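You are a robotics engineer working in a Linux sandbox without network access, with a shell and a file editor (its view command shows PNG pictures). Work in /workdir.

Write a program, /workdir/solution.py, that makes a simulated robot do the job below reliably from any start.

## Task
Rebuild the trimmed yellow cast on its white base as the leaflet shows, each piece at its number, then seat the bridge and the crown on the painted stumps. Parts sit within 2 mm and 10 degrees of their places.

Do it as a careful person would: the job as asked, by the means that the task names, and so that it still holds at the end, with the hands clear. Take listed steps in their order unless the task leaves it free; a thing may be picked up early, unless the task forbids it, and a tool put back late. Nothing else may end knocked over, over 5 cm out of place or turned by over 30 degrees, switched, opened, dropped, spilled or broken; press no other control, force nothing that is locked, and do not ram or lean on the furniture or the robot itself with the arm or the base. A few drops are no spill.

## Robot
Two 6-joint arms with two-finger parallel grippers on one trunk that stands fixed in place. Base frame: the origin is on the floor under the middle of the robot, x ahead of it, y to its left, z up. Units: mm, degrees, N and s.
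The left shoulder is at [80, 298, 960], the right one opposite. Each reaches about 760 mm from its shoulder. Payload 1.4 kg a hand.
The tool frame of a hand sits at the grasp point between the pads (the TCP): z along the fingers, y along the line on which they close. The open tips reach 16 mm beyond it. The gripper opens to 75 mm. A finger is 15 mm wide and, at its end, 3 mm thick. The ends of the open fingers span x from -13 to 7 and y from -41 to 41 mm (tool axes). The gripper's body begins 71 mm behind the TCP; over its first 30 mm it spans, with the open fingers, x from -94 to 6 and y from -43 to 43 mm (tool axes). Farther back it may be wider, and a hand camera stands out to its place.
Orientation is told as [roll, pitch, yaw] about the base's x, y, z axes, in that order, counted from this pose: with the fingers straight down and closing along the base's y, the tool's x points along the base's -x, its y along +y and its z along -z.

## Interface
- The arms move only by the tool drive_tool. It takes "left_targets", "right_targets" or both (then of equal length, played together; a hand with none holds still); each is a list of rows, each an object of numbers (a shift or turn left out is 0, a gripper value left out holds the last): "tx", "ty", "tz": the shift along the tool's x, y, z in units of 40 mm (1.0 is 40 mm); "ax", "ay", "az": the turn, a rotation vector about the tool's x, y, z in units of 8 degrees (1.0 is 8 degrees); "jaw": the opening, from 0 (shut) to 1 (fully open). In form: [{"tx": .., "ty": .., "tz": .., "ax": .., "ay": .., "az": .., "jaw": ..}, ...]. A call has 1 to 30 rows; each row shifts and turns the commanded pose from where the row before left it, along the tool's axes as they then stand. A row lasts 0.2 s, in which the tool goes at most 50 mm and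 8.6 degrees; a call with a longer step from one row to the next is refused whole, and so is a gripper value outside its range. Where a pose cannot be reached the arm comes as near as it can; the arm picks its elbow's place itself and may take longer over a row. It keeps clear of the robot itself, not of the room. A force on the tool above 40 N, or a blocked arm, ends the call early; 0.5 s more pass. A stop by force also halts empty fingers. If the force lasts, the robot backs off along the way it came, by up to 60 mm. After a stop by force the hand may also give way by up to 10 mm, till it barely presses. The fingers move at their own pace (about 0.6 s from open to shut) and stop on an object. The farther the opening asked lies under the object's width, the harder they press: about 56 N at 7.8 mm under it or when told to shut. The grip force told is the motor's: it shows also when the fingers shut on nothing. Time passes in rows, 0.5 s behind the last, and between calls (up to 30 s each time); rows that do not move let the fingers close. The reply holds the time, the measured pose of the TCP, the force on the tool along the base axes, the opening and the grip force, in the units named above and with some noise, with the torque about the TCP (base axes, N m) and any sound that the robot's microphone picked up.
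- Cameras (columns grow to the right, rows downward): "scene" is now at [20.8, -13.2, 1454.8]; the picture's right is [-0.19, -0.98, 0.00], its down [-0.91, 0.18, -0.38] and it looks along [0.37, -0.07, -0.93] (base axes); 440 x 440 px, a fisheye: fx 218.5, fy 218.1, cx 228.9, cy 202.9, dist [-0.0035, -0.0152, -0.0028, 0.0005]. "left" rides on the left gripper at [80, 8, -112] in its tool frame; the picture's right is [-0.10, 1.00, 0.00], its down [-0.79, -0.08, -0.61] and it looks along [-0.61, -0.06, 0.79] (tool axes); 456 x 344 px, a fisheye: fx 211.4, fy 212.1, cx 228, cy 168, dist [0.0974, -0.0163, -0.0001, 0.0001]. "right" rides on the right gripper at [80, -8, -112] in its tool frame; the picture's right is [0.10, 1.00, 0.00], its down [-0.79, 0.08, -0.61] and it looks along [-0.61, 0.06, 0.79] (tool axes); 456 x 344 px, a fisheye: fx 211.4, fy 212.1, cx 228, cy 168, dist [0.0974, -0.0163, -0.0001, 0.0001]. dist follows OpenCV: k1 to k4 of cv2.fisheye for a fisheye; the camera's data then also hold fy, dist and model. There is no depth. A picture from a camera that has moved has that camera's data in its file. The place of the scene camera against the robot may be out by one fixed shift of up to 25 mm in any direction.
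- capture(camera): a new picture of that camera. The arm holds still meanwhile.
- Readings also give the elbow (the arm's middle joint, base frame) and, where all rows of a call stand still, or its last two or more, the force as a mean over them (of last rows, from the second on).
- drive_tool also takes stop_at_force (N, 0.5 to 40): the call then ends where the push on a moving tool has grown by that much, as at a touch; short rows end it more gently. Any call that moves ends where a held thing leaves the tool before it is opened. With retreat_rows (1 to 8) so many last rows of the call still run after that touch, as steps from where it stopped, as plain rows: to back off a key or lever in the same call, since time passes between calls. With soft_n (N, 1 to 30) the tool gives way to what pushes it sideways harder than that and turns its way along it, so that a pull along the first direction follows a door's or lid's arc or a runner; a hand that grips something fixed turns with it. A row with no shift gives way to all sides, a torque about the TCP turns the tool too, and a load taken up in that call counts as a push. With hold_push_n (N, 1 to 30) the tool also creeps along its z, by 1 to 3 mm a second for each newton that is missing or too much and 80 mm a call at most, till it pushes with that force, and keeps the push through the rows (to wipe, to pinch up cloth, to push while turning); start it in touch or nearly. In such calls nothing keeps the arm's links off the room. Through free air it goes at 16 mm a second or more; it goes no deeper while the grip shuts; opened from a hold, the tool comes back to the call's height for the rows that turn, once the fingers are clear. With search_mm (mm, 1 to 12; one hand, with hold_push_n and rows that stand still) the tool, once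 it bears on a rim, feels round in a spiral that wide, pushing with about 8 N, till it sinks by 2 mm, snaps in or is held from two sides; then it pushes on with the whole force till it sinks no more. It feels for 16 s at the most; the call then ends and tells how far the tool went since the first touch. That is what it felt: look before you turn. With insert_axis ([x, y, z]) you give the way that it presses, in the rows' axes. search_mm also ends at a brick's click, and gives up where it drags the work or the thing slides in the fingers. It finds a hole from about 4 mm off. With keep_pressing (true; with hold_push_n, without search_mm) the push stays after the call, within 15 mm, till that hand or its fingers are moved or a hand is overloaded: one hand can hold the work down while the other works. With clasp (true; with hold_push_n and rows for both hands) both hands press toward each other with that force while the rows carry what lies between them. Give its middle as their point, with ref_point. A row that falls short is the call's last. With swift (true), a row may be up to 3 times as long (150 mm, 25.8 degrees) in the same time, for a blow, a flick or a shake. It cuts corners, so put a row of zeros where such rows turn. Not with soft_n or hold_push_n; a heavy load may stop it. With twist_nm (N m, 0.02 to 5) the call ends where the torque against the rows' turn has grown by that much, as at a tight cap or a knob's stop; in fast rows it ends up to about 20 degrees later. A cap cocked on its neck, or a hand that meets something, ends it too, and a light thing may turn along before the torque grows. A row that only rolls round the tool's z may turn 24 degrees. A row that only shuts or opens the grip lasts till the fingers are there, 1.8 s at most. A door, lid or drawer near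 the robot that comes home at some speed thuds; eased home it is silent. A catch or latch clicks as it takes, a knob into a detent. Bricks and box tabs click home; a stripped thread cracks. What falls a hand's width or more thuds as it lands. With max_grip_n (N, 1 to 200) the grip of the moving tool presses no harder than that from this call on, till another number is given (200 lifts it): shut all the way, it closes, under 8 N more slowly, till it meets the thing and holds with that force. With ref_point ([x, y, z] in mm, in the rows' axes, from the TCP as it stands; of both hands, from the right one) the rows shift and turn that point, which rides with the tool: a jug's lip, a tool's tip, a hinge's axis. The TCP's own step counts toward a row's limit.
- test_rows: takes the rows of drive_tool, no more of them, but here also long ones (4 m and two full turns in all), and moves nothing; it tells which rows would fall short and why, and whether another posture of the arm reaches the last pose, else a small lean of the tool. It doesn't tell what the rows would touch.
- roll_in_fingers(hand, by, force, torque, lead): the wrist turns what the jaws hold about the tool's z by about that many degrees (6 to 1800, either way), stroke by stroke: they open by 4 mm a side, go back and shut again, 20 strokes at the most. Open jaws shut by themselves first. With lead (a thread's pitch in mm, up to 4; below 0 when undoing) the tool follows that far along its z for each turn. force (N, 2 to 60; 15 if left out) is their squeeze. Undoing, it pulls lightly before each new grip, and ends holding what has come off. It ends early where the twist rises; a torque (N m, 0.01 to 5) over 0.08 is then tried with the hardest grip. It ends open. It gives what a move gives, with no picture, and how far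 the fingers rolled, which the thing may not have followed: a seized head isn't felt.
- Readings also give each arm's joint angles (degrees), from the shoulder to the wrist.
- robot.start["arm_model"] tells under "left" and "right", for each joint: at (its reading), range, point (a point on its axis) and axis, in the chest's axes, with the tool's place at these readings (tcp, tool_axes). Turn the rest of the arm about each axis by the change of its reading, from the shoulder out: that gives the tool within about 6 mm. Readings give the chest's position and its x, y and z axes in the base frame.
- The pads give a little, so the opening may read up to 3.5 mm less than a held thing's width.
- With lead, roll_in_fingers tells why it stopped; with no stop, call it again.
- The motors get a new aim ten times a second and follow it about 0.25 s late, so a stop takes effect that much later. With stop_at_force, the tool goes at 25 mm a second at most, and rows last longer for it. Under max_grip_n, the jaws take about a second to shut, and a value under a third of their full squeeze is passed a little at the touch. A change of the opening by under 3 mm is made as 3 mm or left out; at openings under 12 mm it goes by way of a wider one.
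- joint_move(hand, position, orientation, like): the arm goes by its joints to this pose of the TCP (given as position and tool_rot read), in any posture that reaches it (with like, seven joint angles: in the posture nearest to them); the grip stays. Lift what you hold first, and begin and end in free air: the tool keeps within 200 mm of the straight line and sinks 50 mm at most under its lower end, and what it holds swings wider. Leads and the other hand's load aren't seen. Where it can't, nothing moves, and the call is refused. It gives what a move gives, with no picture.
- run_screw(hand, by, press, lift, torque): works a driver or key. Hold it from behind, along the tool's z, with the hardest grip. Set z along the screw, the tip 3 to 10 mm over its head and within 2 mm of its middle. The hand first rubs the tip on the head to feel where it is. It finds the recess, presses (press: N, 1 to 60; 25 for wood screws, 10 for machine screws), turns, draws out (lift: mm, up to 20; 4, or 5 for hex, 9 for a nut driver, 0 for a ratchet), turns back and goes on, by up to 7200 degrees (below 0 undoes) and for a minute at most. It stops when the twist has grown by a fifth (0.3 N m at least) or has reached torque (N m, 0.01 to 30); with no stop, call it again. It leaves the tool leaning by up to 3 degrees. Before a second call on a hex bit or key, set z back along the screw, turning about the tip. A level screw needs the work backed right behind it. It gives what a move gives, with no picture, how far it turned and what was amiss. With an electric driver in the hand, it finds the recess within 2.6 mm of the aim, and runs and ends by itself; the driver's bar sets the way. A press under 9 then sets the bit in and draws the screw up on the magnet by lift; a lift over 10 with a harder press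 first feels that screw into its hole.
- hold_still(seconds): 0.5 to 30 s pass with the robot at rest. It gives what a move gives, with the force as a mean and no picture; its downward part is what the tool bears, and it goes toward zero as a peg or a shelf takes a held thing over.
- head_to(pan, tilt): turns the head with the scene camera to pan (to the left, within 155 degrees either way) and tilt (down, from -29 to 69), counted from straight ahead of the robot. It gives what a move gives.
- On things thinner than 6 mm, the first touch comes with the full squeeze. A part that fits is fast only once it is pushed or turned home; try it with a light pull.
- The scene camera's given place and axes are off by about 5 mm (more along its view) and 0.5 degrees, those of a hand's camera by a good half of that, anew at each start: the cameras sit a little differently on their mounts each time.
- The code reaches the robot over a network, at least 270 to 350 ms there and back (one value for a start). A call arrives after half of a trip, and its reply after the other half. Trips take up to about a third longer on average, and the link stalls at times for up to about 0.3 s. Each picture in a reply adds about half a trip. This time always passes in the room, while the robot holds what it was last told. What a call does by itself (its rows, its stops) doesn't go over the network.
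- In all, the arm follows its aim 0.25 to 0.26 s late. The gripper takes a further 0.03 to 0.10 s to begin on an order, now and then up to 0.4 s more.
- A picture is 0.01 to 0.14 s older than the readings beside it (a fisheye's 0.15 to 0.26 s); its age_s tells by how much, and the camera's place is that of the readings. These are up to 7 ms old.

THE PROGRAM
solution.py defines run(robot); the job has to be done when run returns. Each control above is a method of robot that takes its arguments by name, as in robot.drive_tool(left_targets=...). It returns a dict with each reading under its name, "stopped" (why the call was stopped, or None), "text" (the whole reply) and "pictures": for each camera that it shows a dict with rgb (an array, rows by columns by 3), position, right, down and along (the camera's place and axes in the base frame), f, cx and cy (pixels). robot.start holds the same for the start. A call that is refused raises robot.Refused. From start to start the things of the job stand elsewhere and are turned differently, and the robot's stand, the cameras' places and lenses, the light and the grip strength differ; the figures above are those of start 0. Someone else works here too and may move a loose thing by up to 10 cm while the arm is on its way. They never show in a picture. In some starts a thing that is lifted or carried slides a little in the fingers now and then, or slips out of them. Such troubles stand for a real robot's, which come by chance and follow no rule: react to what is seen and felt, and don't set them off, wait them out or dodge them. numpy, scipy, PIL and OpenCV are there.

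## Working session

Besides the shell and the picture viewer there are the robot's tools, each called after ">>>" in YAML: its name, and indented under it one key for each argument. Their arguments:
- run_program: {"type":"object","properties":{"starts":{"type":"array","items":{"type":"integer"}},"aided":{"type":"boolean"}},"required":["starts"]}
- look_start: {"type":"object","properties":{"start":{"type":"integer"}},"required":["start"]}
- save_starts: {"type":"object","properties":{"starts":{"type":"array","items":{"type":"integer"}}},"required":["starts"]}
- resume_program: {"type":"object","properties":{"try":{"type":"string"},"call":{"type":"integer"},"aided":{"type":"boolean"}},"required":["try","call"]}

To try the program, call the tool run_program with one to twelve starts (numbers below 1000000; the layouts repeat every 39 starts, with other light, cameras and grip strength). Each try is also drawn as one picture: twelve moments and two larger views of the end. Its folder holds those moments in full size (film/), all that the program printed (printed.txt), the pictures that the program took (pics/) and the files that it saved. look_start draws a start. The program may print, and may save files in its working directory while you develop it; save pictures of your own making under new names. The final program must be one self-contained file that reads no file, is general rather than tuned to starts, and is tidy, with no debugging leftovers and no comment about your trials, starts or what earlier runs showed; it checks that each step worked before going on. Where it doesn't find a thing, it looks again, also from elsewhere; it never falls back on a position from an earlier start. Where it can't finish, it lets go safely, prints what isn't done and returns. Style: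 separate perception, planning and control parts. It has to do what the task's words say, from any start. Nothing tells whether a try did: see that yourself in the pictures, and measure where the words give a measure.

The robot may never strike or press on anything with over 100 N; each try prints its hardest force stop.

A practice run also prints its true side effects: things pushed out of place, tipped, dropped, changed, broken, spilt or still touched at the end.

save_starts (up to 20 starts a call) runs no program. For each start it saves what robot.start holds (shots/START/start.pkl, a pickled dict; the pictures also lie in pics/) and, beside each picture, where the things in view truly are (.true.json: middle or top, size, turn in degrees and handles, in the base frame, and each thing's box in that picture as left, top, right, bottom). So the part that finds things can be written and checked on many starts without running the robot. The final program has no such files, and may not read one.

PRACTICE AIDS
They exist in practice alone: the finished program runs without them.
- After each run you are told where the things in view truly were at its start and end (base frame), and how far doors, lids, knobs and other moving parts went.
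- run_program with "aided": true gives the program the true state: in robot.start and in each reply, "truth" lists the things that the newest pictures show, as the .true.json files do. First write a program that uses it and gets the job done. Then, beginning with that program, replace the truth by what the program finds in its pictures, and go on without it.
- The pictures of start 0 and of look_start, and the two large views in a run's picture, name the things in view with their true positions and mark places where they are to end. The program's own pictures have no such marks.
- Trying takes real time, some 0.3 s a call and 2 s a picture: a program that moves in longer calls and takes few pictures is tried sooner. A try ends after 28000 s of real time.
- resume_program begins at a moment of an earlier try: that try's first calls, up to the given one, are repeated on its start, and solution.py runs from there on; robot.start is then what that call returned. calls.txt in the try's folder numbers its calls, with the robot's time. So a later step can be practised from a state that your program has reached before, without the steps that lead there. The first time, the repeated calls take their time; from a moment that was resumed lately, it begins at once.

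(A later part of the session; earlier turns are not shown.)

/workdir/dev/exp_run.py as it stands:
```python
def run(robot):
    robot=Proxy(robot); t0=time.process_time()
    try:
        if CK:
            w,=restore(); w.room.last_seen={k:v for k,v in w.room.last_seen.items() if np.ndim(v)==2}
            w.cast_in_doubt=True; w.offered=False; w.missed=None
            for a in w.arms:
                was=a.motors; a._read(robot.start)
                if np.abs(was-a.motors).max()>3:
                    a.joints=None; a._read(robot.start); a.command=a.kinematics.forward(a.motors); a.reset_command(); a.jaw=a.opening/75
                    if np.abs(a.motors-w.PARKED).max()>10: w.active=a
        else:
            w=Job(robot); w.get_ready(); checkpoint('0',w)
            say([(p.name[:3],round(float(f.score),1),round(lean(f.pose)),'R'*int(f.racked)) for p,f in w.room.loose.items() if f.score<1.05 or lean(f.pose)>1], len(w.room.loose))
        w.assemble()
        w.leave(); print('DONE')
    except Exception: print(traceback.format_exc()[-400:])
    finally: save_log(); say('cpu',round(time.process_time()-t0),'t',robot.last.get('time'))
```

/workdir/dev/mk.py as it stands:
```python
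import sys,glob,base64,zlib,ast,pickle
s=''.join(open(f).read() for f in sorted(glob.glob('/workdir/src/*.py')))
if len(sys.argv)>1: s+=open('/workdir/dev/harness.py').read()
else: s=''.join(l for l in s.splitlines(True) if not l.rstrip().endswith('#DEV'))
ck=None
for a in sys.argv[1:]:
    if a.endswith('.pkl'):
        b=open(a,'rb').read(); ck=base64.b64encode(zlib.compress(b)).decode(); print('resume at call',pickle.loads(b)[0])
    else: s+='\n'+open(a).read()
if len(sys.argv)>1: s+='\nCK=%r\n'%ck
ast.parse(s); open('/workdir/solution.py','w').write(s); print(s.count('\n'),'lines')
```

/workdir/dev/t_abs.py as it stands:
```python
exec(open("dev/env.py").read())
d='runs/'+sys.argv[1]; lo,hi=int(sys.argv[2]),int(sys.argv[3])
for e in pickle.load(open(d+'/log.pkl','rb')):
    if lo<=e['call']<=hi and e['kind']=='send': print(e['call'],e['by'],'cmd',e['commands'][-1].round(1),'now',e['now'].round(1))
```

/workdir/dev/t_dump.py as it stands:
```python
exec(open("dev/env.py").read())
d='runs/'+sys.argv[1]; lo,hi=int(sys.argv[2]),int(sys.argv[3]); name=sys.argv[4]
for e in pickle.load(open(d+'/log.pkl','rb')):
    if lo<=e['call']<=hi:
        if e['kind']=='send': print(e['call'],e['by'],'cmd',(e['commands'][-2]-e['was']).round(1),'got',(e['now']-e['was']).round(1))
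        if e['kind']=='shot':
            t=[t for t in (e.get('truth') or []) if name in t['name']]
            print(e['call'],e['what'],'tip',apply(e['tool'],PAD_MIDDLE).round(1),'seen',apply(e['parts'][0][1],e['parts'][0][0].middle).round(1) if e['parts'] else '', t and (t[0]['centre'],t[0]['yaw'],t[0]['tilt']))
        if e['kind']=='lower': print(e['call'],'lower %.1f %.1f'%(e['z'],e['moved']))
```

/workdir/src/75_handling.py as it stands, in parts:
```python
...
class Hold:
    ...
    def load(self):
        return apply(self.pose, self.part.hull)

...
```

```bash
cd /workdir && cat > dev/t_light.py <<'E'
exec(open("dev/env.py").read())
import os
rows=[]
for s in list(range(117,146))+list(range(156,185))+[195,196,98,88,87,99]:
    for h in ('left','right'):
        f=f'shots/{s}/pics/000_{h}.png'
        if not os.path.exists(f): f=glob.glob(f'runs/06[13]_start{s}/pics/000_{h}.png')[0]
        im=cv2.imread(f)[...,::-1].astype(np.float32)
        body=im[255:300,170:290].reshape(-1,3); m=body.mean(0)
        g=im.mean(2); hp=g-cv2.GaussianBlur(g,(0,0),1.0)
        mid=g[20:150,90:370]; noise=np.median(np.abs(hp[20:150,90:370]))*1.48
        gr=np.hypot(*np.gradient(cv2.GaussianBlur(g,(0,0),0.5)))[140:260,110:350]; gr2=np.hypot(*np.gradient(cv2.GaussianBlur(g,(0,0),2.5)))[140:260,110:350]
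        rows.append((s,h[0],np.log(m[0]/m[2]),np.log(m[0]*m[2]/m[1]**2),np.percentile(mid,90),(im[20:150,90:370].max(2)>252).mean(),noise,np.percentile(gr,99)/np.percentile(gr2,99)))
A=np.array([r[2:] for r in rows])
for k,n in enumerate(('warm','tint','bright','clip','noise','sharp')):
    o=np.argsort(A[:,k]); print(n,'med %.2f'%np.median(A[:,k]),'low',[f'{rows[i][0]}{rows[i][1]}:{A[i,k]:.2f}' for i in o[:5]],'high',[f'{rows[i][0]}{rows[i][1]}:{A[i,k]:.2f}' for i in o[-5:]])
print([ (r[0],r[1],np.round(r[2:],2).tolist()) for r in rows if r[0]==98])
E
python dev/t_light.py | cut -c1-260
```

```text
warm med 0.03 low ['127l:-0.23', '164l:-0.18', '136r:-0.15', '129l:-0.14', '195l:-0.14'] high ['173r:0.32', '123r:0.32', '144r:0.33', '120r:0.38', '128r:0.39']
tint med -0.02 low ['132r:-0.14', '119r:-0.14', '171r:-0.14', '158r:-0.13', '87r:-0.11'] high ['159r:0.03', '180r:0.04', '128l:0.06', '128r:0.07', '129l:0.07']
bright med 165.67 low ['132l:111.67', '99l:123.33', '98l:134.00', '177l:135.33', '135r:135.67'] high ['181l:200.00', '170l:200.67', '131l:201.67', '174r:207.67', '88l:211.00']
clip med 0.00 low ['117r:0.00', '118l:0.00', '118r:0.00', '119r:0.00', '120r:0.00'] high ['195l:0.01', '171l:0.01', '182l:0.02', '128r:0.02', '88l:0.03']
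noise med 1.23 low ['137r:0.66', '120r:0.66', '183l:0.66', '180r:0.67', '160l:0.68'] high ['126r:1.90', '179l:1.92', '162r:1.96', '163r:2.05', '174r:2.11']
sharp med 2.41 low ['156l:1.88', '144r:1.89', '196r:1.93', '161r:1.95', '176l:1.96'] high ['134r:2.90', '131r:2.93', '133r:2.96', '175r:2.97', '141r:2.98']
[(98, 'l', [0.02, -0.07, 134.0, 0.0, 0.88, 2.28]), (98, 'r', [0.31, -0.0, 170.67, 0.01, 1.89, 2.4])]
```

```bash
cd /workdir && cp -r src dev/src_064 && python dev/mk.py dev/exp_run.py && python -c "import ast;ast.parse(open('solution.py').read())"
```

```text
3262 lines
```

>>> run_program:
  starts: [98,128,127,132,174,144,156,120]
  aided: true

```text
start 98: the program ran to its end; ended at 1669 s after 729 calls; force stops 0; side effects: none; picture: runs/067_start98/film.png
truly, at the start (base frame, mm): white cast base middle [389.0, 74.0, 767.0], turned 124.0 degrees; gap piece middle [427.0, 199.0, 751.0], turned -9.0 degrees; short front piece middle [341.0, 195.0, 760.0], turned -43.0 degrees; long front piece middle [512.0, -141.0, 755.0], turned 104.0 degrees; molar piece middle [445.0, -97.0, 745.0], turned -59.0 degrees; porcelain bridge middle [392.0, 251.0, 766.0], turned -43.0 degrees; wooden die rack middle [340.0, 195.0, 753.0], turned -43.0 degrees; wooden die rack middle [508.0, 35.0, 753.0], turned -50.0 degrees; bur stand middle [568.0, -94.0, 751.0], turned -45.0 degrees; black sanding drum middle [634.0, 10.0, 767.0], turned -45.0 degrees; blue drying rack middle [653.0, -9.0, 749.0], turned -45.0 degrees
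truly, at the end (base frame, mm): white cast base middle [389.0, 74.0, 767.0], turned 124.0 degrees; red die middle [392.0, 45.0, 798.0], turned 39.0 degrees; gap piece middle [400.0, 52.0, 795.0], turned 47.0 degrees; blue die middle [406.0, 60.0, 798.0], turned 57.0 degrees; short front piece middle [410.0, 75.0, 799.0], turned 88.0 degrees; long front piece middle [395.0, 93.0, 799.0], turned 166.0 degrees; green die middle [373.0, 92.0, 798.0], turned -159.0 degrees; molar piece middle [364.0, 88.0, 799.0], turned -149.0 degrees; porcelain bridge middle [398.0, 52.0, 812.0], turned 48.0 degrees; porcelain crown middle [373.0, 92.0, 812.0], turned -159.0 degrees
Trouble: the molar piece is not where it was
DONE

start 128: the program ran to its end; ended at 2926 s after 1192 calls; force stops 1, the hardest at 40 N; side effects: none; picture: runs/067_start128/film.png
truly, at the start (base frame, mm): white cast base middle [562.0, 95.0, 767.0], turned -69.0 degrees; red die middle [478.0, 19.0, 754.0], turned -5.0 degrees; gap piece middle [503.0, 175.0, 751.0], turned -87.0 degrees; blue die middle [382.0, 17.0, 754.0], turned -109.0 degrees; short front piece middle [385.0, 135.0, 760.0], turned -47.0 degrees; long front piece middle [591.0, -34.0, 760.0], turned -44.0 degrees; green die middle [478.0, 210.0, 754.0], turned 166.0 degrees; molar piece middle [486.0, -47.0, 745.0], turned 97.0 degrees; porcelain bridge middle [439.0, 188.0, 766.0], turned -47.0 degrees; wooden die rack middle [384.0, 135.0, 753.0], turned -47.0 degrees; wooden die rack middle [616.0, -8.0, 753.0], turned -44.0 degrees
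truly, at the end (base frame, mm): white cast base middle [563.0, 95.0, 767.0], turned -68.0 degrees; red die middle [725.0, 62.0, 745.0], turned 103.0 degrees; gap piece middle [557.0, 118.0, 795.0], turned -145.0 degrees; blue die middle [550.0, 112.0, 798.0], turned -135.0 degrees; short front piece middle [542.0, 98.0, 799.0], turned -104.0 degrees; long front piece middle [460.0, -53.0, 749.0], turned -66.0 degrees; green die middle [541.0, -2.0, 747.0], turned -144.0 degrees; molar piece middle [614.0, 63.0, 745.0], turned 158.0 degrees; porcelain bridge middle [490.0, 195.0, 744.0], turned 16.0 degrees; porcelain crown middle [460.0, 32.0, 744.0], turned -73.0 degrees; wooden die rack middle [395.0, 124.0, 753.0], turned -34.0 degrees; wooden die rack middle [615.0, -8.0, 753.0], turned -42.0 degrees; blue polishing lens middle [721.0, -6.0, 764.0], turned -45.0 degrees; cast leaflet middle [766.0, 187.0, 873.0], turned -45.0 degrees; black sanding drum middle [740.0, -25.0, 767.0], turned -45.0 degrees; bur stand middle [674.0, -130.0, 751.0], turned -45.0 degrees
Trouble: the red die is not where it was
Trouble: the blue die is not where it was
Trouble: the blue die is not where it was
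Trouble: the fingers do not get down beside the blue die
Trouble: the blue die is not where it was
Trouble: the blue die is not where it was
Trouble: the molar piece is not where it was
Trouble: the molar piece does not go in
Trouble: the left arm was stopped: stopped in row 4 (left hand): the force on the tool passed its limit at 40 N (the readings are from after the stop); the commanded pose is now the measured one
Trouble: the base is not to be seen
Trouble: the base is not where it was
Trouble: the base is not to be seen
Trouble: the base is not where it was
Trouble: the base is not to be seen
Trouble: the base is not where it was
Trouble: the base is not to be seen
Trouble: the base is not where it was
Trouble: the base is not to be seen
^
  File "solution.py", line 3070, in persist
    self.recover(trouble)
    ~~~~~~~~~~~~^^^^^^^^^
  File "solution.py", line 3045, in recover
    say(); budget() #DEV
           ~~~~~~^^
  File "solution.py", line 3239, in budget
    if len(TROUBLES)>=LIMIT: raise RuntimeError('too many troubles')
                             ^^^^^^^^^^^^^^^^^^^^^^^^^^^^^^^^^^^^^^^
RuntimeError: too many troubles

start 127: the program ran to its end; ended at 2057 s after 893 calls; force stops 0; side effects: none; picture: runs/067_start127/film.png
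truly, at the start (base frame, mm): white cast base middle [457.0, 36.0, 767.0], turned 45.0 degrees; red die middle [331.0, 116.0, 754.0], turned -28.0 degrees; gap piece middle [233.0, 31.0, 751.0], turned -70.0 degrees; blue die middle [472.0, -64.0, 754.0], turned 91.0 degrees; short front piece middle [363.0, -28.0, 755.0], turned -152.0 degrees; long front piece middle [386.0, -84.0, 755.0], turned 89.0 degrees; green die middle [392.0, -164.0, 754.0], turned 32.0 degrees; molar piece middle [565.0, -155.0, 745.0], turned 23.0 degrees; porcelain bridge middle [382.0, 90.0, 766.0], turned -46.0 degrees; wooden die rack middle [328.0, 36.0, 753.0], turned -46.0 degrees; wooden die rack middle [491.0, -131.0, 753.0], turned -45.0 degrees; bur stand middle [568.0, -236.0, 751.0], turned -45.0 degrees; cast leaflet middle [653.0, 121.0, 873.0], turned -40.0 degrees; black sanding drum middle [634.0, -131.0, 767.0], turned -45.0 degrees; blue drying rack middle [653.0, -151.0, 749.0], turned -45.0 degrees; white felt wheel middle [672.0, -170.0, 763.0], turned -45.0 degrees
truly, at the end (base frame, mm): white cast base middle [457.0, 36.0, 767.0], turned 45.0 degrees; red die middle [430.0, 27.0, 798.0], turned -38.0 degrees; gap piece middle [438.0, 21.0, 795.0], turned -31.0 degrees; blue die middle [446.0, 17.0, 798.0], turned -22.0 degrees; short front piece middle [462.0, 15.0, 799.0], turned 10.0 degrees; long front piece middle [477.0, 34.0, 799.0], turned 90.0 degrees; green die middle [472.0, 55.0, 798.0], turned 123.0 degrees; molar piece middle [466.0, 63.0, 799.0], turned 128.0 degrees; porcelain bridge middle [437.0, 22.0, 812.0], turned -31.0 degrees; porcelain crown middle [472.0, 54.0, 812.0], turned 123.0 degrees
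Trouble: the molar piece is not where it was
Trouble: the molar piece is not where it was
Trouble: the crown is not where it was
Trouble: the crown is not where it was
Trouble: the crown is not where it was
DONE

start 132: the program ran to its end; ended at 2772 s after 1174 calls; force stops 0; side effects: dc piece6 on the floor; picture: runs/067_start132/film.png
truly, at the start (base frame, mm): white cast base middle [431.0, -61.0, 767.0], turned -139.0 degrees; red die middle [573.0, -24.0, 754.0], turned 59.0 degrees; gap piece middle [584.0, 53.0, 751.0], turned -104.0 degrees; blue die middle [304.0, 36.0, 754.0], turned 137.0 degrees; short front piece middle [381.0, 45.0, 760.0], turned -48.0 degrees; long front piece middle [556.0, -134.0, 760.0], turned -46.0 degrees; green die middle [386.0, -140.0, 754.0], turned 7.0 degrees; molar piece middle [500.0, 21.0, 745.0], turned -119.0 degrees; porcelain bridge middle [437.0, 97.0, 766.0], turned -48.0 degrees; wooden die rack middle [381.0, 45.0, 753.0], turned -48.0 degrees; wooden die rack middle [583.0, -109.0, 753.0], turned -46.0 degrees; bur stand middle [638.0, -236.0, 751.0], turned -45.0 degrees
truly, at the end (base frame, mm): white cast base middle [431.0, -61.0, 767.0], turned -139.0 degrees; red die middle [459.0, -54.0, 798.0], turned 139.0 degrees; short front piece middle [427.0, -40.0, 799.0], turned -174.0 degrees; long front piece middle [411.0, -58.0, 799.0], turned -95.0 degrees; wooden die rack middle [583.0, -108.0, 753.0], turned -46.0 degrees; wooden die rack middle [377.0, 48.0, 753.0], turned -53.0 degrees; bur stand middle [638.0, -236.0, 751.0], turned -45.0 degrees; black sanding drum middle [705.0, -131.0, 767.0], turned -45.0 degrees; green polishing cone middle [724.0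, -150.0, 770.0], turned -45.0 degrees; blue drying rack middle [723.0, -151.0, 749.0], turned -45.0 degrees; white felt wheel middle [742.0, -170.0, 763.0], turned -45.0 degrees; pink grinding stone middle [761.0, -189.0, 766.0], turned -45.0 degrees; cast leaflet middle [719.0, 140.0, 873.0], turned -43.0 degrees
Trouble: the blue die is not where it was
Trouble: the fingers do not hold the blue die as meant
Trouble: the blue die is not where it was
Trouble: the blue die does not sit right
Trouble: the blue die is not where it was
Trouble: the fingers do not hold the green die as meant
e if self.hold else self.locate(part)
                                  ~~~~~~~~~~~^^^^^^
  File "solution.py", line 2745, in locate
    find = self.room.loose.get(part) or self.seek(part)
                                        ~~~~~~~~~^^^^^^
  File "solution.py", line 2581, in seek
    raise Hopeless("the %s is not to be found" % part.name)
<run_path>.Hopeless: the green die is not to be found

start 174: the program ran to its end; ended at 1662 s after 734 calls; force stops 0; side effects: none; picture: runs/067_start174/film.png
truly, at the start (base frame, mm): white cast base middle [451.0, 52.0, 767.0], turned -42.0 degrees; red die middle [412.0, 160.0, 754.0], turned -25.0 degrees; gap piece middle [341.0, 157.0, 756.0], turned -45.0 degrees; short front piece middle [356.0, 86.0, 755.0], turned 37.0 degrees; long front piece middle [459.0, -90.0, 760.0], turned -49.0 degrees; green die middle [363.0, -45.0, 754.0], turned -118.0 degrees; molar piece middle [328.0, 12.0, 745.0], turned 89.0 degrees; porcelain bridge middle [367.0, 185.0, 766.0], turned -45.0 degrees; wooden die rack middle [314.0, 130.0, 753.0], turned -45.0 degrees; wooden die rack middle [487.0, -67.0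, 753.0], turned -49.0 degrees; cast leaflet middle [633.0, 207.0, 873.0], turned -49.0 degrees; bur stand middle [568.0, -165.0, 751.0], turned -45.0 degrees; black sanding drum middle [634.0, -60.0, 767.0], turned -45.0 degrees
truly, at the end (base frame, mm): white cast base middle [451.0, 52.0, 767.0], turned -42.0 degrees; red die middle [441.0, 79.0, 798.0], turned -127.0 degrees; gap piece middle [435.0, 70.0, 795.0], turned -119.0 degrees; blue die middle [431.0, 62.0, 798.0], turned -109.0 degrees; short front piece middle [431.0, 45.0, 799.0], turned -79.0 degrees; long front piece middle [450.0, 31.0, 799.0], turned 1.0 degrees; green die middle [471.0, 37.0, 798.0], turned 35.0 degrees; molar piece middle [479.0, 44.0, 799.0], turned 44.0 degrees; porcelain bridge middle [436.0, 71.0, 812.0], turned -119.0 degrees
Trouble: the molar piece is not where it was
Trouble: the molar piece is not where it was
Trouble: the molar piece is not where it was
DONE

start 144: the program ran to its end; ended at 1398 s after 601 calls; force stops 0; side effects: none; picture: runs/067_start144/film.png
truly, at the start (base frame, mm): white cast base middle [455.0, 148.0, 767.0], turned 125.0 degrees; red die middle [230.0, 108.0, 754.0], turned -133.0 degrees; gap piece middle [390.0, 204.0, 751.0], turned -41.0 degrees; blue die middle [277.0, 67.0, 754.0], turned 171.0 degrees; short front piece middle [323.0, 201.0, 760.0], turned -50.0 degrees; long front piece middle [382.0, -35.0, 755.0], turned -166.0 degrees; green die middle [419.0, 34.0, 754.0], turned 58.0 degrees; molar piece middle [371.0, 66.0, 745.0], turned -118.0 degrees; porcelain bridge middle [380.0, 251.0, 766.0], turned -50.0 degrees; wooden die rack middle [323.0, 200.0, 753.0], turned -50.0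 degrees; cast leaflet middle [641.0, 248.0, 873.0], turned -50.0 degrees; bur stand middle [568.0, -94.0, 751.0], turned -45.0 degrees
truly, at the end (base frame, mm): white cast base middle [455.0, 148.0, 767.0], turned 125.0 degrees; red die middle [459.0, 119.0, 798.0], turned 39.0 degrees; gap piece middle [466.0, 126.0, 795.0], turned 47.0 degrees; blue die middle [472.0, 134.0, 798.0], turned 57.0 degrees; short front piece middle [476.0, 150.0, 799.0], turned 89.0 degrees; long front piece middle [460.0, 168.0, 799.0], turned 169.0 degrees; green die middle [438.0, 166.0, 798.0], turned -158.0 degrees; molar piece middle [429.0, 162.0, 799.0], turned -146.0 degrees; porcelain bridge middle [464.0, 126.0, 812.0], turned 47.0 degrees; porcelain crown middle [439.0, 166.0, 812.0], turned -158.0 degrees
Trouble: the molar piece is not where it was
DONE

start 156: the program ran to its end; ended at 1443 s after 617 calls; force stops 0; side effects: none; picture: runs/067_start156/film.png
truly, at the start (base frame, mm): white cast base middle [465.0, 83.0, 767.0], turned -34.0 degrees; red die middle [543.0, 130.0, 754.0], turned -10.0 degrees; gap piece middle [518.0, 201.0, 751.0], turned -60.0 degrees; blue die middle [478.0, 254.0, 754.0], turned 89.0 degrees; short front piece middle [363.0, 137.0, 760.0], turned -41.0 degrees; long front piece middle [358.0, 9.0, 755.0], turned 125.0 degrees; green die middle [274.0, 50.0, 754.0], turned 173.0 degrees; molar piece middle [435.0, -38.0, 745.0], turned 65.0 degrees; porcelain bridge middle [412.0, 196.0, 766.0], turned -41.0 degrees; wooden die rack middle [362.0, 137.0, 753.0], turned -41.0 degrees; wooden die rack middle [589.0, 34.0, 753.0], turned -46.0 degrees; bur stand middle [603.0, -130.0,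 751.0], turned -45.0 degrees; cast leaflet middle [703.0, 215.0, 873.0], turned -45.0 degrees
truly, at the end (base frame, mm): white cast base middle [465.0, 83.0, 767.0], turned -34.0 degrees; red die middle [451.0, 108.0, 798.0], turned -120.0 degrees; gap piece middle [446.0, 99.0, 795.0], turned -111.0 degrees; blue die middle [444.0, 90.0, 798.0], turned -101.0 degrees; short front piece middle [446.0, 73.0, 799.0], turned -71.0 degrees; long front piece middle [467.0, 62.0, 799.0], turned 12.0 degrees; porcelain bridge middle [448.0, 100.0, 812.0], turned -111.0 degrees; porcelain crown middle [486.0, 72.0, 812.0], turned 42.0 degrees
Trouble: the right arm was stopped: stopped in row 5 (right hand): the held thing left the tool; the commanded pose is now the measured one
DONE

start 120: the program ran to its end; ended at 1464 s after 649 calls; force stops 0; side effects: none; picture: runs/067_start120/film.png
truly, at the start (base frame, mm): white cast base middle [523.0, -7.0, 767.0], turned -33.0 degrees; red die middle [434.0, -69.0, 754.0], turned 40.0 degrees; gap piece middle [437.0, 139.0, 751.0], turned 88.0 degrees; blue die middle [561.0, 119.0, 754.0], turned 128.0 degrees; short front piece middle [389.0, 17.0, 760.0], turned -48.0 degrees; long front piece middle [544.0, -248.0, 755.0], turned 126.0 degrees; green die middle [501.0, -160.0, 754.0], turned 145.0 degrees; porcelain bridge middle [444.0, 69.0, 766.0], turned -48.0 degrees; wooden die rack middle [388.0, 17.0, 753.0], turned -48.0 degrees; wooden die rack middle [600.0, -82.0, 753.0], turned -42.0 degrees; cast leaflet middle [726.0, 145.0, 873.0], turned -44.0 degrees
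truly, at the end (base frame, mm): white cast base middle [523.0, -7.0, 767.0], turned -33.0 degrees; red die middle [508.0, 18.0, 798.0], turned -118.0 degrees; gap piece middle [504.0, 8.0, 795.0], turned -110.0 degrees; blue die middle [502.0, 0.0, 798.0], turned -100.0 degrees; short front piece middle [503.0, -17.0, 799.0], turned -69.0 degrees; long front piece middle [525.0, -28.0, 799.0], turned 13.0 degrees; green die middle [545.0, -19.0, 798.0], turned 43.0 degrees; molar piece middle [552.0, -11.0, 799.0], turned 51.0 degrees; porcelain bridge middle [506.0, 9.0, 812.0], turned -111.0 degrees
DONE
```

```bash
cd /workdir && cut -c1-190 runs/067_start128/say.txt | grep -v "CK\|check" | head -60
```

```text
106 [('mol', 1.3, 90, '')] 9
120 pick red die left  tilt -16  off 2.4 tries 1 [0.1 -0.4 0.7] w 14.0 13.8 13.3 F 20.4 sc 1.25 sank [-0.1 0.1 0.2]
131 put 0 [0. 0.] 2 [0.8 -0.5 1.8 -0.1 -0.1 0.2] 0.2
137
172 pick red die left  tilt 0  off 2.5 tries 2 [0.7 0.1 1.] w 9.9 9.4 9.1 F 20.2 sc 1.31 sank [-1. 0.5 1.1]
183 put 90 [0. -1.] 1 [2.4 -0.6 2.9 0. 0.1 0.1] -0.5
202 pick red die left  tilt 37  off 4.5 tries 0 [-1.6 -0.8 0.7] w 9.9 8.8 8.8 F 22.0 sc 0.99 sank [-0.4 0.4 -0.5]
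220 in  [0.4 -3.9 10.9] [0.8 -4. 6.] P[0.4 -3.9 0.6] P[0.3 -3.8 0.4] aim [-0.1 -1.3 10.4] h -0.3 [-3.6 0.7 0.4]
243 pick gap piece left  tilt -8  off 1.4 tries 1 [0.1 0.2 0.4] w 10.7 10.4 9.9 F 22.2 sc 1.49 sank [0.3 -0.1 -0.2]
255 put 0 [0. 0.] 3 [-1.9 0.4 0.7 -0. 0.3 -0.4] 1.0
275 pick gap piece left  tilt -31  off 2.0 tries 1 [0.3 1. 0.2] w 14.0 13.5 13.0 F 24.9 sc 1.35 sank [0.1 -0.5 0.5]
297 in  [4.9 -3.7 10.4] [0.8 -0.9 6.4] P[0.7 -0.5 3.2] P[0.5 -0.2 2.8] aim [0.5 0.1 10.2] h 2.4 [0.8 1.8 4.1]
307
327
350
372
392
425 pick blue die right  tilt 0  off -0.5 tries 2 [-0.4 0.5 0.4] w 14.0 13.5 13.0 F 23.7 sc 1.16 sank [0.8 0.8 1.4]
435 put 0 [0. 0.] 1 [-0.3 -0.5 0.3 0.1 -0.1 -0.1] 0.6
454 pick blue die left  tilt -30  off 2.6 tries 0 [-1.1 -0.4 -0.9] w 14.0 13.5 13.0 F 23.7 sc 1.13 sank [0.1 -0.1 0.1]
476 in  [3. -3.8 9.3] [-0.9 -1.5 6.4] P[-1. 0.2 4.6] P[-0.9 0. 3.6] P[-1.1 0.2 3.2] aim [-0.5 -0.1 9.4] h 3.6 [0.3 1.9 1.3]
495 pick short front piece left  tilt -30  off 1.9 tries 0 [0.4 1.2 0.4] w 15.0 14.8 14.3 F 21.6 sc 1.30 sank [-0.2 0.1 -0.]
513 in  [3.3 -4.1 10.7] [-2.3 -1.3 5.9] P[-1.7 -0.5 0.7] P[-1.4 -1.2 0.9] aim [-0.7 -0.1 10.4] h 0.2 [-0.2 1.1 0.2]
534 pick long front piece left  tilt -45  off 2.4 tries 1 [-0. 0.5 -0.4] w 14.9 15.3 14.8 F 22.1 sc 1.25 sank [0. -0. 0.7]
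554 in  [0.3 -4.9 10.1] [-0.8 -1.2 7.2] P[-0.3 -0.6 2.8] P[-0.1 -0.5 0.9] aim [-0.1 -0.1 9.8] h 0.8 [0.6 -0.7 0.6]
571 pick green die left  tilt 0  off None tries 0 [1.6 0.4 0.1] w 10.7 10.4 10.1 F 21.1 sc 1.01 sank [0.5 -0.1 0.1]
582 put 0 [0. 0.] 1 [0.7 -0.4 3.5 0.1 -0. 0.2] 0.0
602 pick green die left  tilt -30  off 2.0 tries 1 [-0.1 -1.5 -1.4] w 14.0 13.5 13.0 F 23.8 sc 1.30 sank [0. -0.1 0.3]
622 in  [2.2 -2.8 9.1] [-0.1 -1. 8.4] [0.3 -0.1 2.4] P[0.8 -0.6 -0.3] P[0.8 -0.1 -0.3] aim [0.5 -0.1 9.] h 0.5 [0.2 0.4 1.7]
646 pick molar piece right  tilt -45  off 7.4 tries 0 [0.7 1. 0.5] w 14.0 13.5 13.0 F 23.6 sc 1.21 sank [-0.1 -0.1 0.1]
656 put 0 [0. 0.] 1 [2.2 2.3 2.2 -0.1 -0.1 -0.] -0.6
662
695 pick molar piece left  tilt -22  off 2.8 tries 2 [0.3 -0.5 0.2] w 14.0 13.5 13.3 F 23.5 sc 1.31 sank [0.2 -0.1 0.2]
705 put 90 [1. -0.1] 1 [0.4 0.1 3.6 0.1 0. 0.2] -0.4
731 pick molar piece right  tilt -44  off 0.9 tries 3 [-0.1 1.1 0.4] w 14.0 13.5 13.0 F 23.2 sc 1.18 sank [0.3 0.2 -1.2]
741 put 0 [0. 0.] 1 [4.8 1.3 5. 0.1 0.1 -0.3] 0.8
762 pick molar piece left  tilt -38  off 2.7 tries 1 [-0.1 0.1 0.2] w 14.0 13.5 13.0 F 21.1 sc 1.27 sank [-0.7 0.5 -0.3]
804 out  [1.8 -2.8 8.] [2.5 -1.2 7.5] [2.8 -0.5 6.8] [2.6 -0.7 7.] [2.4 -0.5 8.3] [2.2 -0.5 7.9] [2.4 -0.3 7.9] [2.4 -0.8 8.4] [2. -0.8 8.3] [1.9 -1. 8.3] [2.3 -0.8 8.4] [2.1 -1. 8.3]
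804
813 put 0 [0. 0.] 1 [-0.2 0. 0.2 0. 0. -0.2] 0.1
821 review blue  -0.2 1.08
827 review long  0.5 0.86
851 pick molar piece left  tilt -37  off 1.7 tries 2 [-0. -0.9 -0.3] w 14.0 13.5 13.0 F 23.7 sc 1.28 sank [0.3 -0.1 -0.2]
873 in  [2. -2.8 9.1] [2. -1.1 7.8] [2.5 -0.2 7.4] [2.4 -0.5 6.] P[2.5 -0. -0.5] P[2.6 0.2 -1.] aim [1.7 -0.1 8.2] h 0.5 [1.5 0.7 -2.7]
886 review long  0.7 0.85
910 pick bridge left  tilt 7  off 2.1 tries 3 [-0. -0.9 0.9] w 10.7 10.1 9.9 F 21.2 sc 0.96 sank [0.1 0. 0.3]
932
957 in  [-0.7 -2.2 5.] [-0.9 -1.3 4.8] [1.6 -0.6 5.1] [0.9 -0.2 1.6] P[-0.2 -0.9 -0.1] P[-0.3 -0.7 0.7] aim [-0.1 0.1 4.9] h 0.2 [2.1 -2.3 -4.8]
968 review long  0.3 0.87
987 pick crown left R tilt -41  off 2.1 tries 0 [1.3 -1. 0.4] w 11.3 11.2 10.9 F 21.4 sc 0.67 sank [-0.5 0.4 -0.6]
997 put 37 [-0.5 -0.4] 1 [0.1 0.1 1.6 0.1 0. 0.1] 0.9
1078 survey anew
1093
1100
1117
1125
1142
1150
1167
1175
```

```bash
cd /workdir && cut -c1-190 runs/067_start132/say.txt | grep -v "CK" | head -60
```

```text
106 [('mol', 1.4, 90, '')] 9
121 pick red die right  tilt -30  off 0.7 tries 1 [0.6 -1. -0.9] w 14.0 13.9 13.5 F 21.9 sc 1.18 sank [0.2 0.1 0.1]
131 put 0 [0. 0.] 1 [-0.2 0.4 1.7 0. -0.1 0.1] 0.5
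149 pick red die right  tilt -8  off 0.3 tries 0 [0.3 0.2 0.2] w 9.9 9.2 8.9 F 36.6 sc 1.44 sank [0. -0. 0.1]
165 in  [0.2 -0.8 4.2] P[-0.1 -0.8 0.] P[-0.1 -0.8 -0.1] aim [-0.1 0.7 10.9] h 0.2 [1. 0.2 1.2]
173 check [-0.1 0.5 0.2 1.9] 1.42
190 pick gap piece left  tilt -30  off -1.8 tries 2 [0.1 1.8 -1.1] w 10.9 9.6 9.6 F 24.8 sc 1.46 sank [1.2 -0.6 0.7]
201 put 0 [0. 0.] 2 [1.9 0.2 3.7 0.2 -0.1 -0.6] -0.7
220 pick gap piece right  tilt -8  off 1.8 tries 0 [-0.2 -1.2 -0.] w 14.0 13.5 13.2 F 23.1 sc 1.37 sank [-0.2 0.1 0.]
242 in  [2.7 -4.2 11.] [0.5 0.9 5.8] P[0.5 0.2 0.8] P[0.4 0.3 0.8] aim [0.9 0.1 10.9] h -0.1 [1.5 0.4 -0.8]
250 check [-0.1 0.9 0.3 1.1] 1.54
263 pick blue die right  tilt 14  off None tries 1 [-0.8 -0. 0.2] w 14.0 13.5 13.2 F 23.1 sc 0.94 sank [0. 0.1 0.1]
273 put 0 [0. 0.] 1 [4.6 5.8 3.5 0.3 -0.2 0.5] -0.7
279
324 survey anew
398 miss blue die w 22.8 37.0 0.7 5.0
398
437 pick blue die left R tilt -13  off 2.0 tries 2 [-0.7 -0.2 0.6] w 17.0 13.9 13.5 F 21.7 sc 0.92 sank [-0.5 0.5 -0.2]
447 put 110 [0.9 0.1] 1 [2. -1.1 5. -0.2 -0.2 -0.1] 0.1
475
514 pick blue die right  tilt 7  off 2.6 tries 1 [0.7 -0.3 0.1] w 14.0 13.5 13.2 F 22.7 sc 1.23 sank [0.4 0.4 0.2]
524 put 90 [1. -0.1] 1 [1.9 -0. 0.3 -0.1 0. 0.4] 0.2
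544 pick blue die right  tilt -45  off 1.9 tries 1 [0.3 1.1 0.3] w 14.0 13.5 13.2 F 22.0 sc 1.08 sank [0.6 0.3 0.6]
572 in  [2.9 -3.7 9.2] [0.8 0.8 7.2] P[0.6 0.4 6.4] P[0.4 0.1 5.7] P[0.4 -0.1 5.] aim [-0.1 0.1 9.4] h 5.3 [1.6 -0.8 -0.7]
581 check [5.9 -0.2 -5.1 -177.6] 1.3
583 check [6.3 -2.1 1.8 -177.8] 1.22
583
600 pick blue die left  tilt -16 T off None tries 2 [-0.5 1.1 -0.4] w 14.0 13.9 13.2 F 22.0 sc 0.00 sank [0. -0.1 0.1]
611 put 0 [0. 0.] 2 [-2.8 1.3 3.5 0.2 0.1 -0.1] -0.6
617
648 pick blue die right R tilt -27  off 2.5 tries 0 [1.6 0.3 0.7] w 27.9 27.4 27.1 F 21.8 sc 1.43 sank [-0.2 -0.1 0.4]
659 put 92 [0.4 -0.9] 1 [5.3 1.2 2.8 0.2 0.1 0.] -0.5
700 pick blue die left  tilt -22  off 3.3 tries 3 [-1. 1. 0.8] w 14.0 13.5 12.9 F 23.4 sc 1.36 sank [0. -0. -0.]
711 put 90 [1. -0.1] 2 [-0.8 0.5 2.2 0.2 0. -0.1] 0.5
738 pick blue die right  tilt -44  off 2.8 tries 2 [-0.4 1.3 -0.3] w 14.0 13.5 12.9 F 23.1 sc 1.14 sank [0.2 0.1 0.1]
760 in  [4. -2.2 8.5] [-0.2 0.4 3.5] P[-0.2 -0.2 0.1] P[-0.2 -0.1 0.] aim [-0.1 0.1 8.8] h 1.1 [-0.6 1. -1.5]
768 check [0.1 0.3 0.3 -0.7] 1.27
783 pick short front piece right  tilt 0  off 2.8 tries 1 [-0.4 0. 1.] w 16.0 15.8 15.2 F 22.4 sc 1.21 sank [-0. -0.2 0.8]
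803 in  [1.5 -4.8 11.8] [1. -0.3 4.8] P[1. -0.2 2.2] P[0.9 -0.1 1.2] aim [0.9 0.1 11.6] h -0.3 [1.7 -0.3 -0.2]
810 check [-0.1 0. 0.3 1.2] 1.52
827 pick long front piece right  tilt 7  off 1.1 tries 2 [0.1 -0.8 -1.1] w 17.6 15.8 15.5 F 22.2 sc 1.39 sank [0.5 0.2 0.9]
847 in  [1.9 -4.5 10.3] [-0.4 -0.8 4.4] P[-0.2 -0.7 4.4] P[-0.2 -0.5 4.2] aim [0.3 0.1 10.3] h 3.7 [-0.1 0.8 -0.7]
854 check [-0.4 -1. 0.2 -1.3] 1.59
899 survey anew
975 miss green die w 28.2 42.2 0.0 5.0
975
1019 survey anew
1089 survey anew
1174 cpu 275 t None
```

```bash
cd /workdir && cat > dev/t_moved.py <<'E'
exec(open("dev/env.py").read())
d='runs/'+sys.argv[1]; lo,hi=int(sys.argv[2]),int(sys.argv[3]); last={}
for e in pickle.load(open(d+'/log.pkl','rb')):
    for t in e.get('truth') or []:
        if 'rack' in t['name']: continue
        c=np.array(t['centre']); n=t['name']
        if lo<=e['call']<=hi and n in last and (np.linalg.norm(c-last[n][1])>6): print(last[n][0],'->',e['call'],n,last[n][1],c,t['yaw'],t['tilt'])
        last[n]=(e['call'],c)
E
python dev/t_moved.py 067_start128 880 1192 | cut -c1-150 | head -40; python dev/t_moved.py 067_start128 280 400 | cut -c1-150 | head; python dev/t_moved.py 067_start132 0 1192 | grep -i "green" | cut -c1-150 | head; python dev/t_moved.py 067_start132 255 450 | cut -c1-150 | head -20
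```

```text
908 -> 913 porcelain bridge [439. 187. 766.] [437. 189. 802.] -37.0 2
913 -> 916 porcelain bridge [437. 189. 802.] [557. 118. 839.] -133.0 2
916 -> 918 porcelain bridge [557. 118. 839.] [554. 121. 824.] -137.0 1
920 -> 922 porcelain bridge [554. 119. 827.] [556. 121. 820.] -139.0 1
930 -> 937 porcelain bridge [556. 119. 812.] [557. 119. 835.] -134.0 1
937 -> 939 porcelain bridge [557. 119. 835.] [554. 122. 826.] -135.0 2
941 -> 943 porcelain bridge [554. 121. 825.] [556. 125. 830.] -135.0 1
943 -> 945 porcelain bridge [556. 125. 830.] [556. 121. 818.] -142.0 1
985 -> 1096 red die [564. 124. 798.] [725.  62. 745.] 103.0 90
985 -> 1096 long front piece [551.  77. 799.] [460. -53. 749.] -66.0 90
985 -> 1096 green die [573.  73. 798.] [541.  -2. 747.] -144.0 90
985 -> 1096 molar piece [583.  75. 799.] [614.  63. 745.] 158.0 90
985 -> 1096 porcelain bridge [557. 118. 812.] [490. 195. 744.] 16.0 179
985 -> 1096 porcelain crown [641.  21. 766.] [460.  32. 744.] -73.0 0
278 -> 281 gap piece [463. 115. 777.] [549. 116. 840.] -146.0 1
281 -> 283 gap piece [549. 116. 840.] [553. 122. 818.] -144.0 1
283 -> 285 gap piece [553. 122. 818.] [550. 117. 821.] -144.0 2
285 -> 287 gap piece [550. 117. 821.] [551. 121. 816.] -143.0 0
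287 -> 289 gap piece [551. 121. 816.] [551. 116. 812.] -143.0 2
289 -> 291 gap piece [551. 116. 812.] [550. 118. 805.] -143.0 3
291 -> 293 gap piece [550. 118. 805.] [555. 118. 801.] -144.0 3
390 -> 393 green die [ 386. -140.  754.] [255. 420.   5.] -81.0 90
261 -> 266 blue die [304.  36. 754.] [303.  36. 780.] 136.0 1
266 -> 269 blue die [303.  36. 780.] [340. -68. 782.] 122.0 1
269 -> 279 blue die [340. -68. 782.] [335. -42. 743.] -27.0 90
390 -> 393 green die [ 386. -140.  754.] [255. 420.   5.] -81.0 90
```

```bash
cd /workdir && python dev/t_dump.py 067_start128 968 1000 crown | cut -c1-170 | head -40; python dev/t_abs.py 067_start128 996 1080 | cut -c1-130 | head -50; sed -n '930,934p;998,1000p' runs/067_start128/calls.txt
```

```text
969 glide cmd [  8.3  24.  -53.   62.6  61.6  71.7] got [  8.2  23.7 -52.9  62.2  61.3  71.3]
970 check tip [603.3 115.9 845.9] seen [552.6  80.4 800.3] ([640.0, 21.0, 766.0], -42.0, 0)
971 glide cmd [ -29.5 -105.4   51.9  -13.7  -50.2  -69.2] got [ -29.  -105.7   51.9  -13.9  -49.6  -69.3]
972 glide cmd [ 36.5 108.  -49.5 -24.7 -18.8 -24.7] got [ 36.5 107.  -49.4 -25.2 -18.5 -24.8]
974 glide cmd [ -36.6 -106.5   48.9   25.4   18.4   24.8] got [ -36.4 -107.3   49.1   25.1   18.7   24.9]
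975 glide cmd [ 26.6 109.2 -48.1 -13.9  13.4  39.3] got [ 26.6 108.8 -47.8 -13.9  13.4  39.4]
977 sight tip [643.4  21.1 796.3] seen [643.2  25.  766.6] ([640.0, 21.0, 766.0], -42.0, 0)
978 glide cmd [-0.5 -1.9  5.9 -4.8 -0.1 -0.2] got [-0.2 -0.7  4.7 -4.  -0.1  0. ]
979 sight tip [639.3  22.9 782.3] seen [645.5  25.3 765.5] ([640.0, 21.0, 766.0], -42.0, 0)
980 glide cmd [-0.8  2.8 -0.4 -2.8 -0.5 -0.6] got [-0.5  1.6  0.1 -2.2 -0.4 -0.3]
981 glide cmd [-0.   1.1 -0.1  0.1  0.5 -0. ] got [ 0.   0.1  0.2 -0.2  0.1  0. ]
981 lower 4.3 2.1
982 glide cmd [-0.   1.2 -0.6  0.   0.4 -0. ] got [ 0.1  0.1 -0.1  0.1  0.1 -0. ]
982 lower 2.2 0.4
983 sight tip [642.7  23.9 767.3] seen [641.4  22.  766.7] ([641.0, 21.0, 766.0], -42.0, 0)
984 glide cmd [ 1.1 -2.2  3.2 -1.7  0.8  0.7] got [ 0.6 -1.   2.1 -1.3  0.4  0.4]
985 sight tip [639.2  20.9 767.7] seen [641.9  22.3 767.6] ([641.0, 21.0, 766.0], -42.0, 0)
986 set_fingers cmd [ 0.2 -0.5  0.5  0.1 -0.  -0.1] got [ 0.  -0.2  0.6 -0.4  0.1 -0.1]
987 set_fingers cmd [ 0.1 -0.3 -0.   0.5 -0.1  0. ] got [ 0.   0.  -0.1  0.1  0.   0. ]
988 glide cmd [ 0.  -2.1 -1.2  2.4  0.   0. ] got [-0.  -0.7 -1.   2.2 -0.   0. ]
989 glide cmd [-0.  -2.8 -2.4  4.2 -0.   0. ] got [-0.1 -1.8 -1.1  3.  -0.1 -0.1]
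991 glide cmd [  5.2  -5.3   5.4  34.4 -14.3 -23. ] got [  5.1  -5.5   5.2  34.8 -14.2 -23. ]
994 glide cmd [ 0.   2.4  2.8 -4.5 -0.  -0.2] got [-0.   1.7  2.  -3.8  0.   0. ]
995 glide cmd [ 0.   1.8  0.7 -1.8 -0.  -0.2] got [-0.   0.7  0.4 -1.3 -0.  -0. ]
996 glide cmd [ 0.   1.2 -0.1 -0.6 -0.  -0.2] got [-0.  0.  0. -0. -0. -0.]
996 lower 1.4 0.2
997 nudge cmd [ 0.  -0.1 -1.   1.2  0.   0. ] got [-0.  -0.  -0.   0.5  0.1  0. ]
998 relax cmd [ 0.  -0.1 -0.3  0.1 -0.1 -0. ] got [-0.  -0.   0.  -0.   0.   0.1]
999 set_fingers cmd [ 0.  -0.1 -0.1  0.1 -0.  -0.1] got [ 0.   0.  -0.1  0.   0.   0. ]
1000 set_fingers cmd [ 0.  -0.1 -0.   0.  -0.  -0.1] got [-0.  0. -0. -0. -0. -0.]
996 glide cmd [31.9 65.7 54.4 56.1 89.6 16.4] now [31.9 65.2 54.5 56.2 89.6 16.5]
997 nudge cmd [31.9 65.1 54.1 56.8 89.6 16.5] now [31.9 65.2 54.5 56.7 89.7 16.5]
998 relax cmd [31.9 65.1 54.4 56.7 89.7 16.5] now [31.8 65.2 54.5 56.6 89.7 16.6]
999 set_fingers cmd [31.9 65.1 54.4 56.7 89.7 16.5] now [31.8 65.2 54.4 56.7 89.7 16.6]
1000 set_fingers cmd [31.9 65.1 54.4 56.7 89.7 16.5] now [31.8 65.3 54.4 56.7 89.7 16.6]
1001 set_fingers cmd [31.9 65.1 54.4 56.7 89.7 16.5] now [31.8 65.1 54.6 56.5 89.8 16.6]
1002 glide cmd [31.8 63.1 52.6 60.3 89.8 16.6] now [31.9 63.2 53.1 60.1 89.8 16.6]
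1003 glide cmd [ 44.1  62.3  51.6  58.  110.2   4.2] now [ 44.   62.1  51.7  58.3 110.2   4.2]
1005 glide cmd [ 23.7  64.7  41.7  63.5  60.  -16.7] now [ 23.7  65.   42.   63.5  60.1 -16.8]
1007 glide cmd [ 29.   58.   55.1  73.   98.8 109.5] now [ 28.8  58.3  55.2  73.4  98.8 109.4]
1009 glide cmd [ -0.2 -38.1  90.9  42.   90.   -0. ] now [ -0.  -38.7  91.1  42.3  90.   -0.2]
1010 glide cmd [ 43.5  35.8 113.3 -13.   94.2 -15.5] now [ 43.4  35.5 113.7 -13.2  94.3 -15.8]
1012 glide cmd [ 24.1  60.1  54.4  64.4  37.2 -79.8] now [ 24.1  60.2  53.8  65.1  37.8 -79.9]
1014 glide cmd [ 31.4  69.5  45.   11.3  90.3 -12. ] now [ 31.3  69.5  43.8  12.1  90.3 -12.1]
1016 glide cmd [ -0.2 -38.1  90.9  42.   90.    0. ] now [  0.1 -38.5  91.   41.7  90.3  -0. ]
1017 glide cmd [ 15.1  30.5 119.2 -10.   80.7  -3.4] now [ 15.1  30.4 119.5  -9.9  80.8  -3.6]
1019 glide cmd [ 27.8  49.1  86.6  43.7 146.   75.2] now [ 27.6  49.1  86.3  43.7 145.6  75.2]
1021 glide cmd [ -0.2 -38.1  90.9  42.   90.   -0. ] now [ -0.4 -38.5  91.9  40.8  89.7   0.1]
1022 glide cmd [ 50.9  69.2  43.6  31.3  62.1 -48.4] now [ 50.6  69.1  43.1  31.3  62.2 -48.8]
1024 glide cmd [ -0.2 -38.1  90.9  42.   90.    0. ] now [ -0.1 -38.6  91.3  41.6  90.5  -0.1]
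1025 glide cmd [ 10.5  54.7  72.6  72.9  42.2 -87.1] now [ 10.3  54.4  72.9  73.   42.5 -87.4]
1027 glide cmd [ 16.8  32.4 115.7  -8.5  80.8  -3.4] now [ 16.6  32.7 115.5  -8.3  80.5  -3.5]
1029 glide cmd [ 21.   50.8  78.7  57.5 132.   99.6] now [ 20.9  50.6  79.   57.5 131.5  99.5]
1031 glide cmd [ 11.4  47.   78.2  62.9  48.2 -84.5] now [ 11.8  47.8  77.9  63.1  48.9 -84.2]
1032 glide cmd [ 10.9  48.5  83.   57.8  44.4 -94.2] now [ 10.8  48.3  83.2  58.   44.7 -94.3]
1034 glide cmd [ 24.2  68.6  39.3  36.2  81.8 -33.5] now [ 24.2  68.2  39.2  36.7  81.6 -33.8]
1036 glide cmd [ 13.4  28.2 123.2 -11.7  80.7  -3.3] now [ 13.5  28.2 123.3 -11.7  80.7  -3.5]
1038 glide cmd [ 17.6  42.   94.3  49.1 132.1  97.2] now [ 17.6  42.   94.5  49.  131.6  97.1]
1040 glide cmd [  9.9  51.4  72.4  75.4  43.3 -84.3] now [ 10.1  52.2  72.4  75.3  43.8 -83.6]
1041 glide cmd [ 10.1  53.8  74.4  72.   42.2 -87.1] now [ 10.1  53.6  74.9  71.7  42.7 -86.9]
1043 glide cmd [ 27.5  65.6  44.4  24.5  91.1 -14.2] now [ 27.5  65.9  43.5  24.9  90.9 -14.5]
1045 glide cmd [ 25.9  68.6  38.4  27.4  91.  -14.2] now [ 25.9  68.4  38.5  27.2  90.9 -14.2]
1047 glide cmd [ 27.   69.6  47.8   9.7 108.4  32.5] now [ 27.2  69.5  47.7   9.9 108.2  32.4]
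1049 glide cmd [ 16.1  28.4 122.8 -11.5  80.6  -3.4] now [ 16.2  28.5 122.9 -11.6  80.9  -3.3]
1051 glide cmd [ 17.9  42.3  93.8  49.4 132.2  97.2] now [ 17.7  42.5  93.9  49.1 131.6  96.8]
1053 glide cmd [ 10.1  52.6  71.9  76.1  43.3 -84.4] now [ 10.4  51.9  72.5  75.4  44.  -84. ]
1054 glide cmd [ 10.3  54.1  73.7  72.4  42.2 -87.1] now [ 10.4  54.2  73.8  72.3  42.6 -86.9]
1056 glide cmd [ 29.1  56.7  84.8 -23.3 116.5  26.5] now [ 29.   56.6  84.9 -23.4 116.4  26.2]
1058 glide cmd [ 22.5  24.8 128.9 -13.9  80.4  -3.7] now [ 22.8  25.1 128.7 -13.9  80.7  -3.3]
1060 glide cmd [18.3 69.8 36.  38.3 94.1 41.7] now [18.2 70.  33.8 38.5 94.  41.7]
1062 glide cmd [ 18.3  68.7  42.7  44.9  46.2 -70.3] now [ 18.2  68.8  41.6  45.5  46.2 -70.4]
1064 glide cmd [ 27.7  75.   39.2  12.8 107.8  32. ] now [ 27.8  75.4  37.9  13.6 107.8  31.9]
1066 glide cmd [ 25.   63.9  47.9  22.8  91.1 -14.2] now [ 25.   64.2  46.8  23.4  91.3 -14.1]
1068 glide cmd [ -0.2 -38.1  90.9  42.   90.    0. ] now [ -0.2 -38.7  91.3  41.7  89.6  -0. ]
1069 glide cmd [ 31.8  77.3  36.5   4.4 103.3   8.9] now [ 31.4  77.9  33.8   5.3 103.    8.6]
1071 glide cmd [55.1 62.9 56.3 21.3 83.7 -4.9] now [55.  63.3 55.9 21.5 84.2 -5. ]
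1073 glide cmd [24.1 63.  56.1 21.3 84.6 -4. ] now [24.  63.9 53.9 22.2 85.  -4.2]
1075 glide cmd [25.3 70.5 41.  28.8 84.6 -3.9] now [25.2 70.7 39.3 29.4 84.7 -4.1]
1077 glide cmd [28.5 71.9 47.4  6.6 92.7 19. ] now [28.3 72.  46.6  7.1 92.6 18.7]
1079 glide cmd [ 45.1  61.6  41.7  59.3  86.8 -99.4] now [ 45.1  61.3  41.1  59.3  87.1 -99.3]
930 2145.6 s capture
931 2147.8 s drive_tool
932 2148.9 s joint_move
933 2150.5 s joint_move
934 2152.8 s drive_tool
998 2302.5 s drive_tool
999 2304.3 s drive_tool
1000 2306.0 s drive_tool
```

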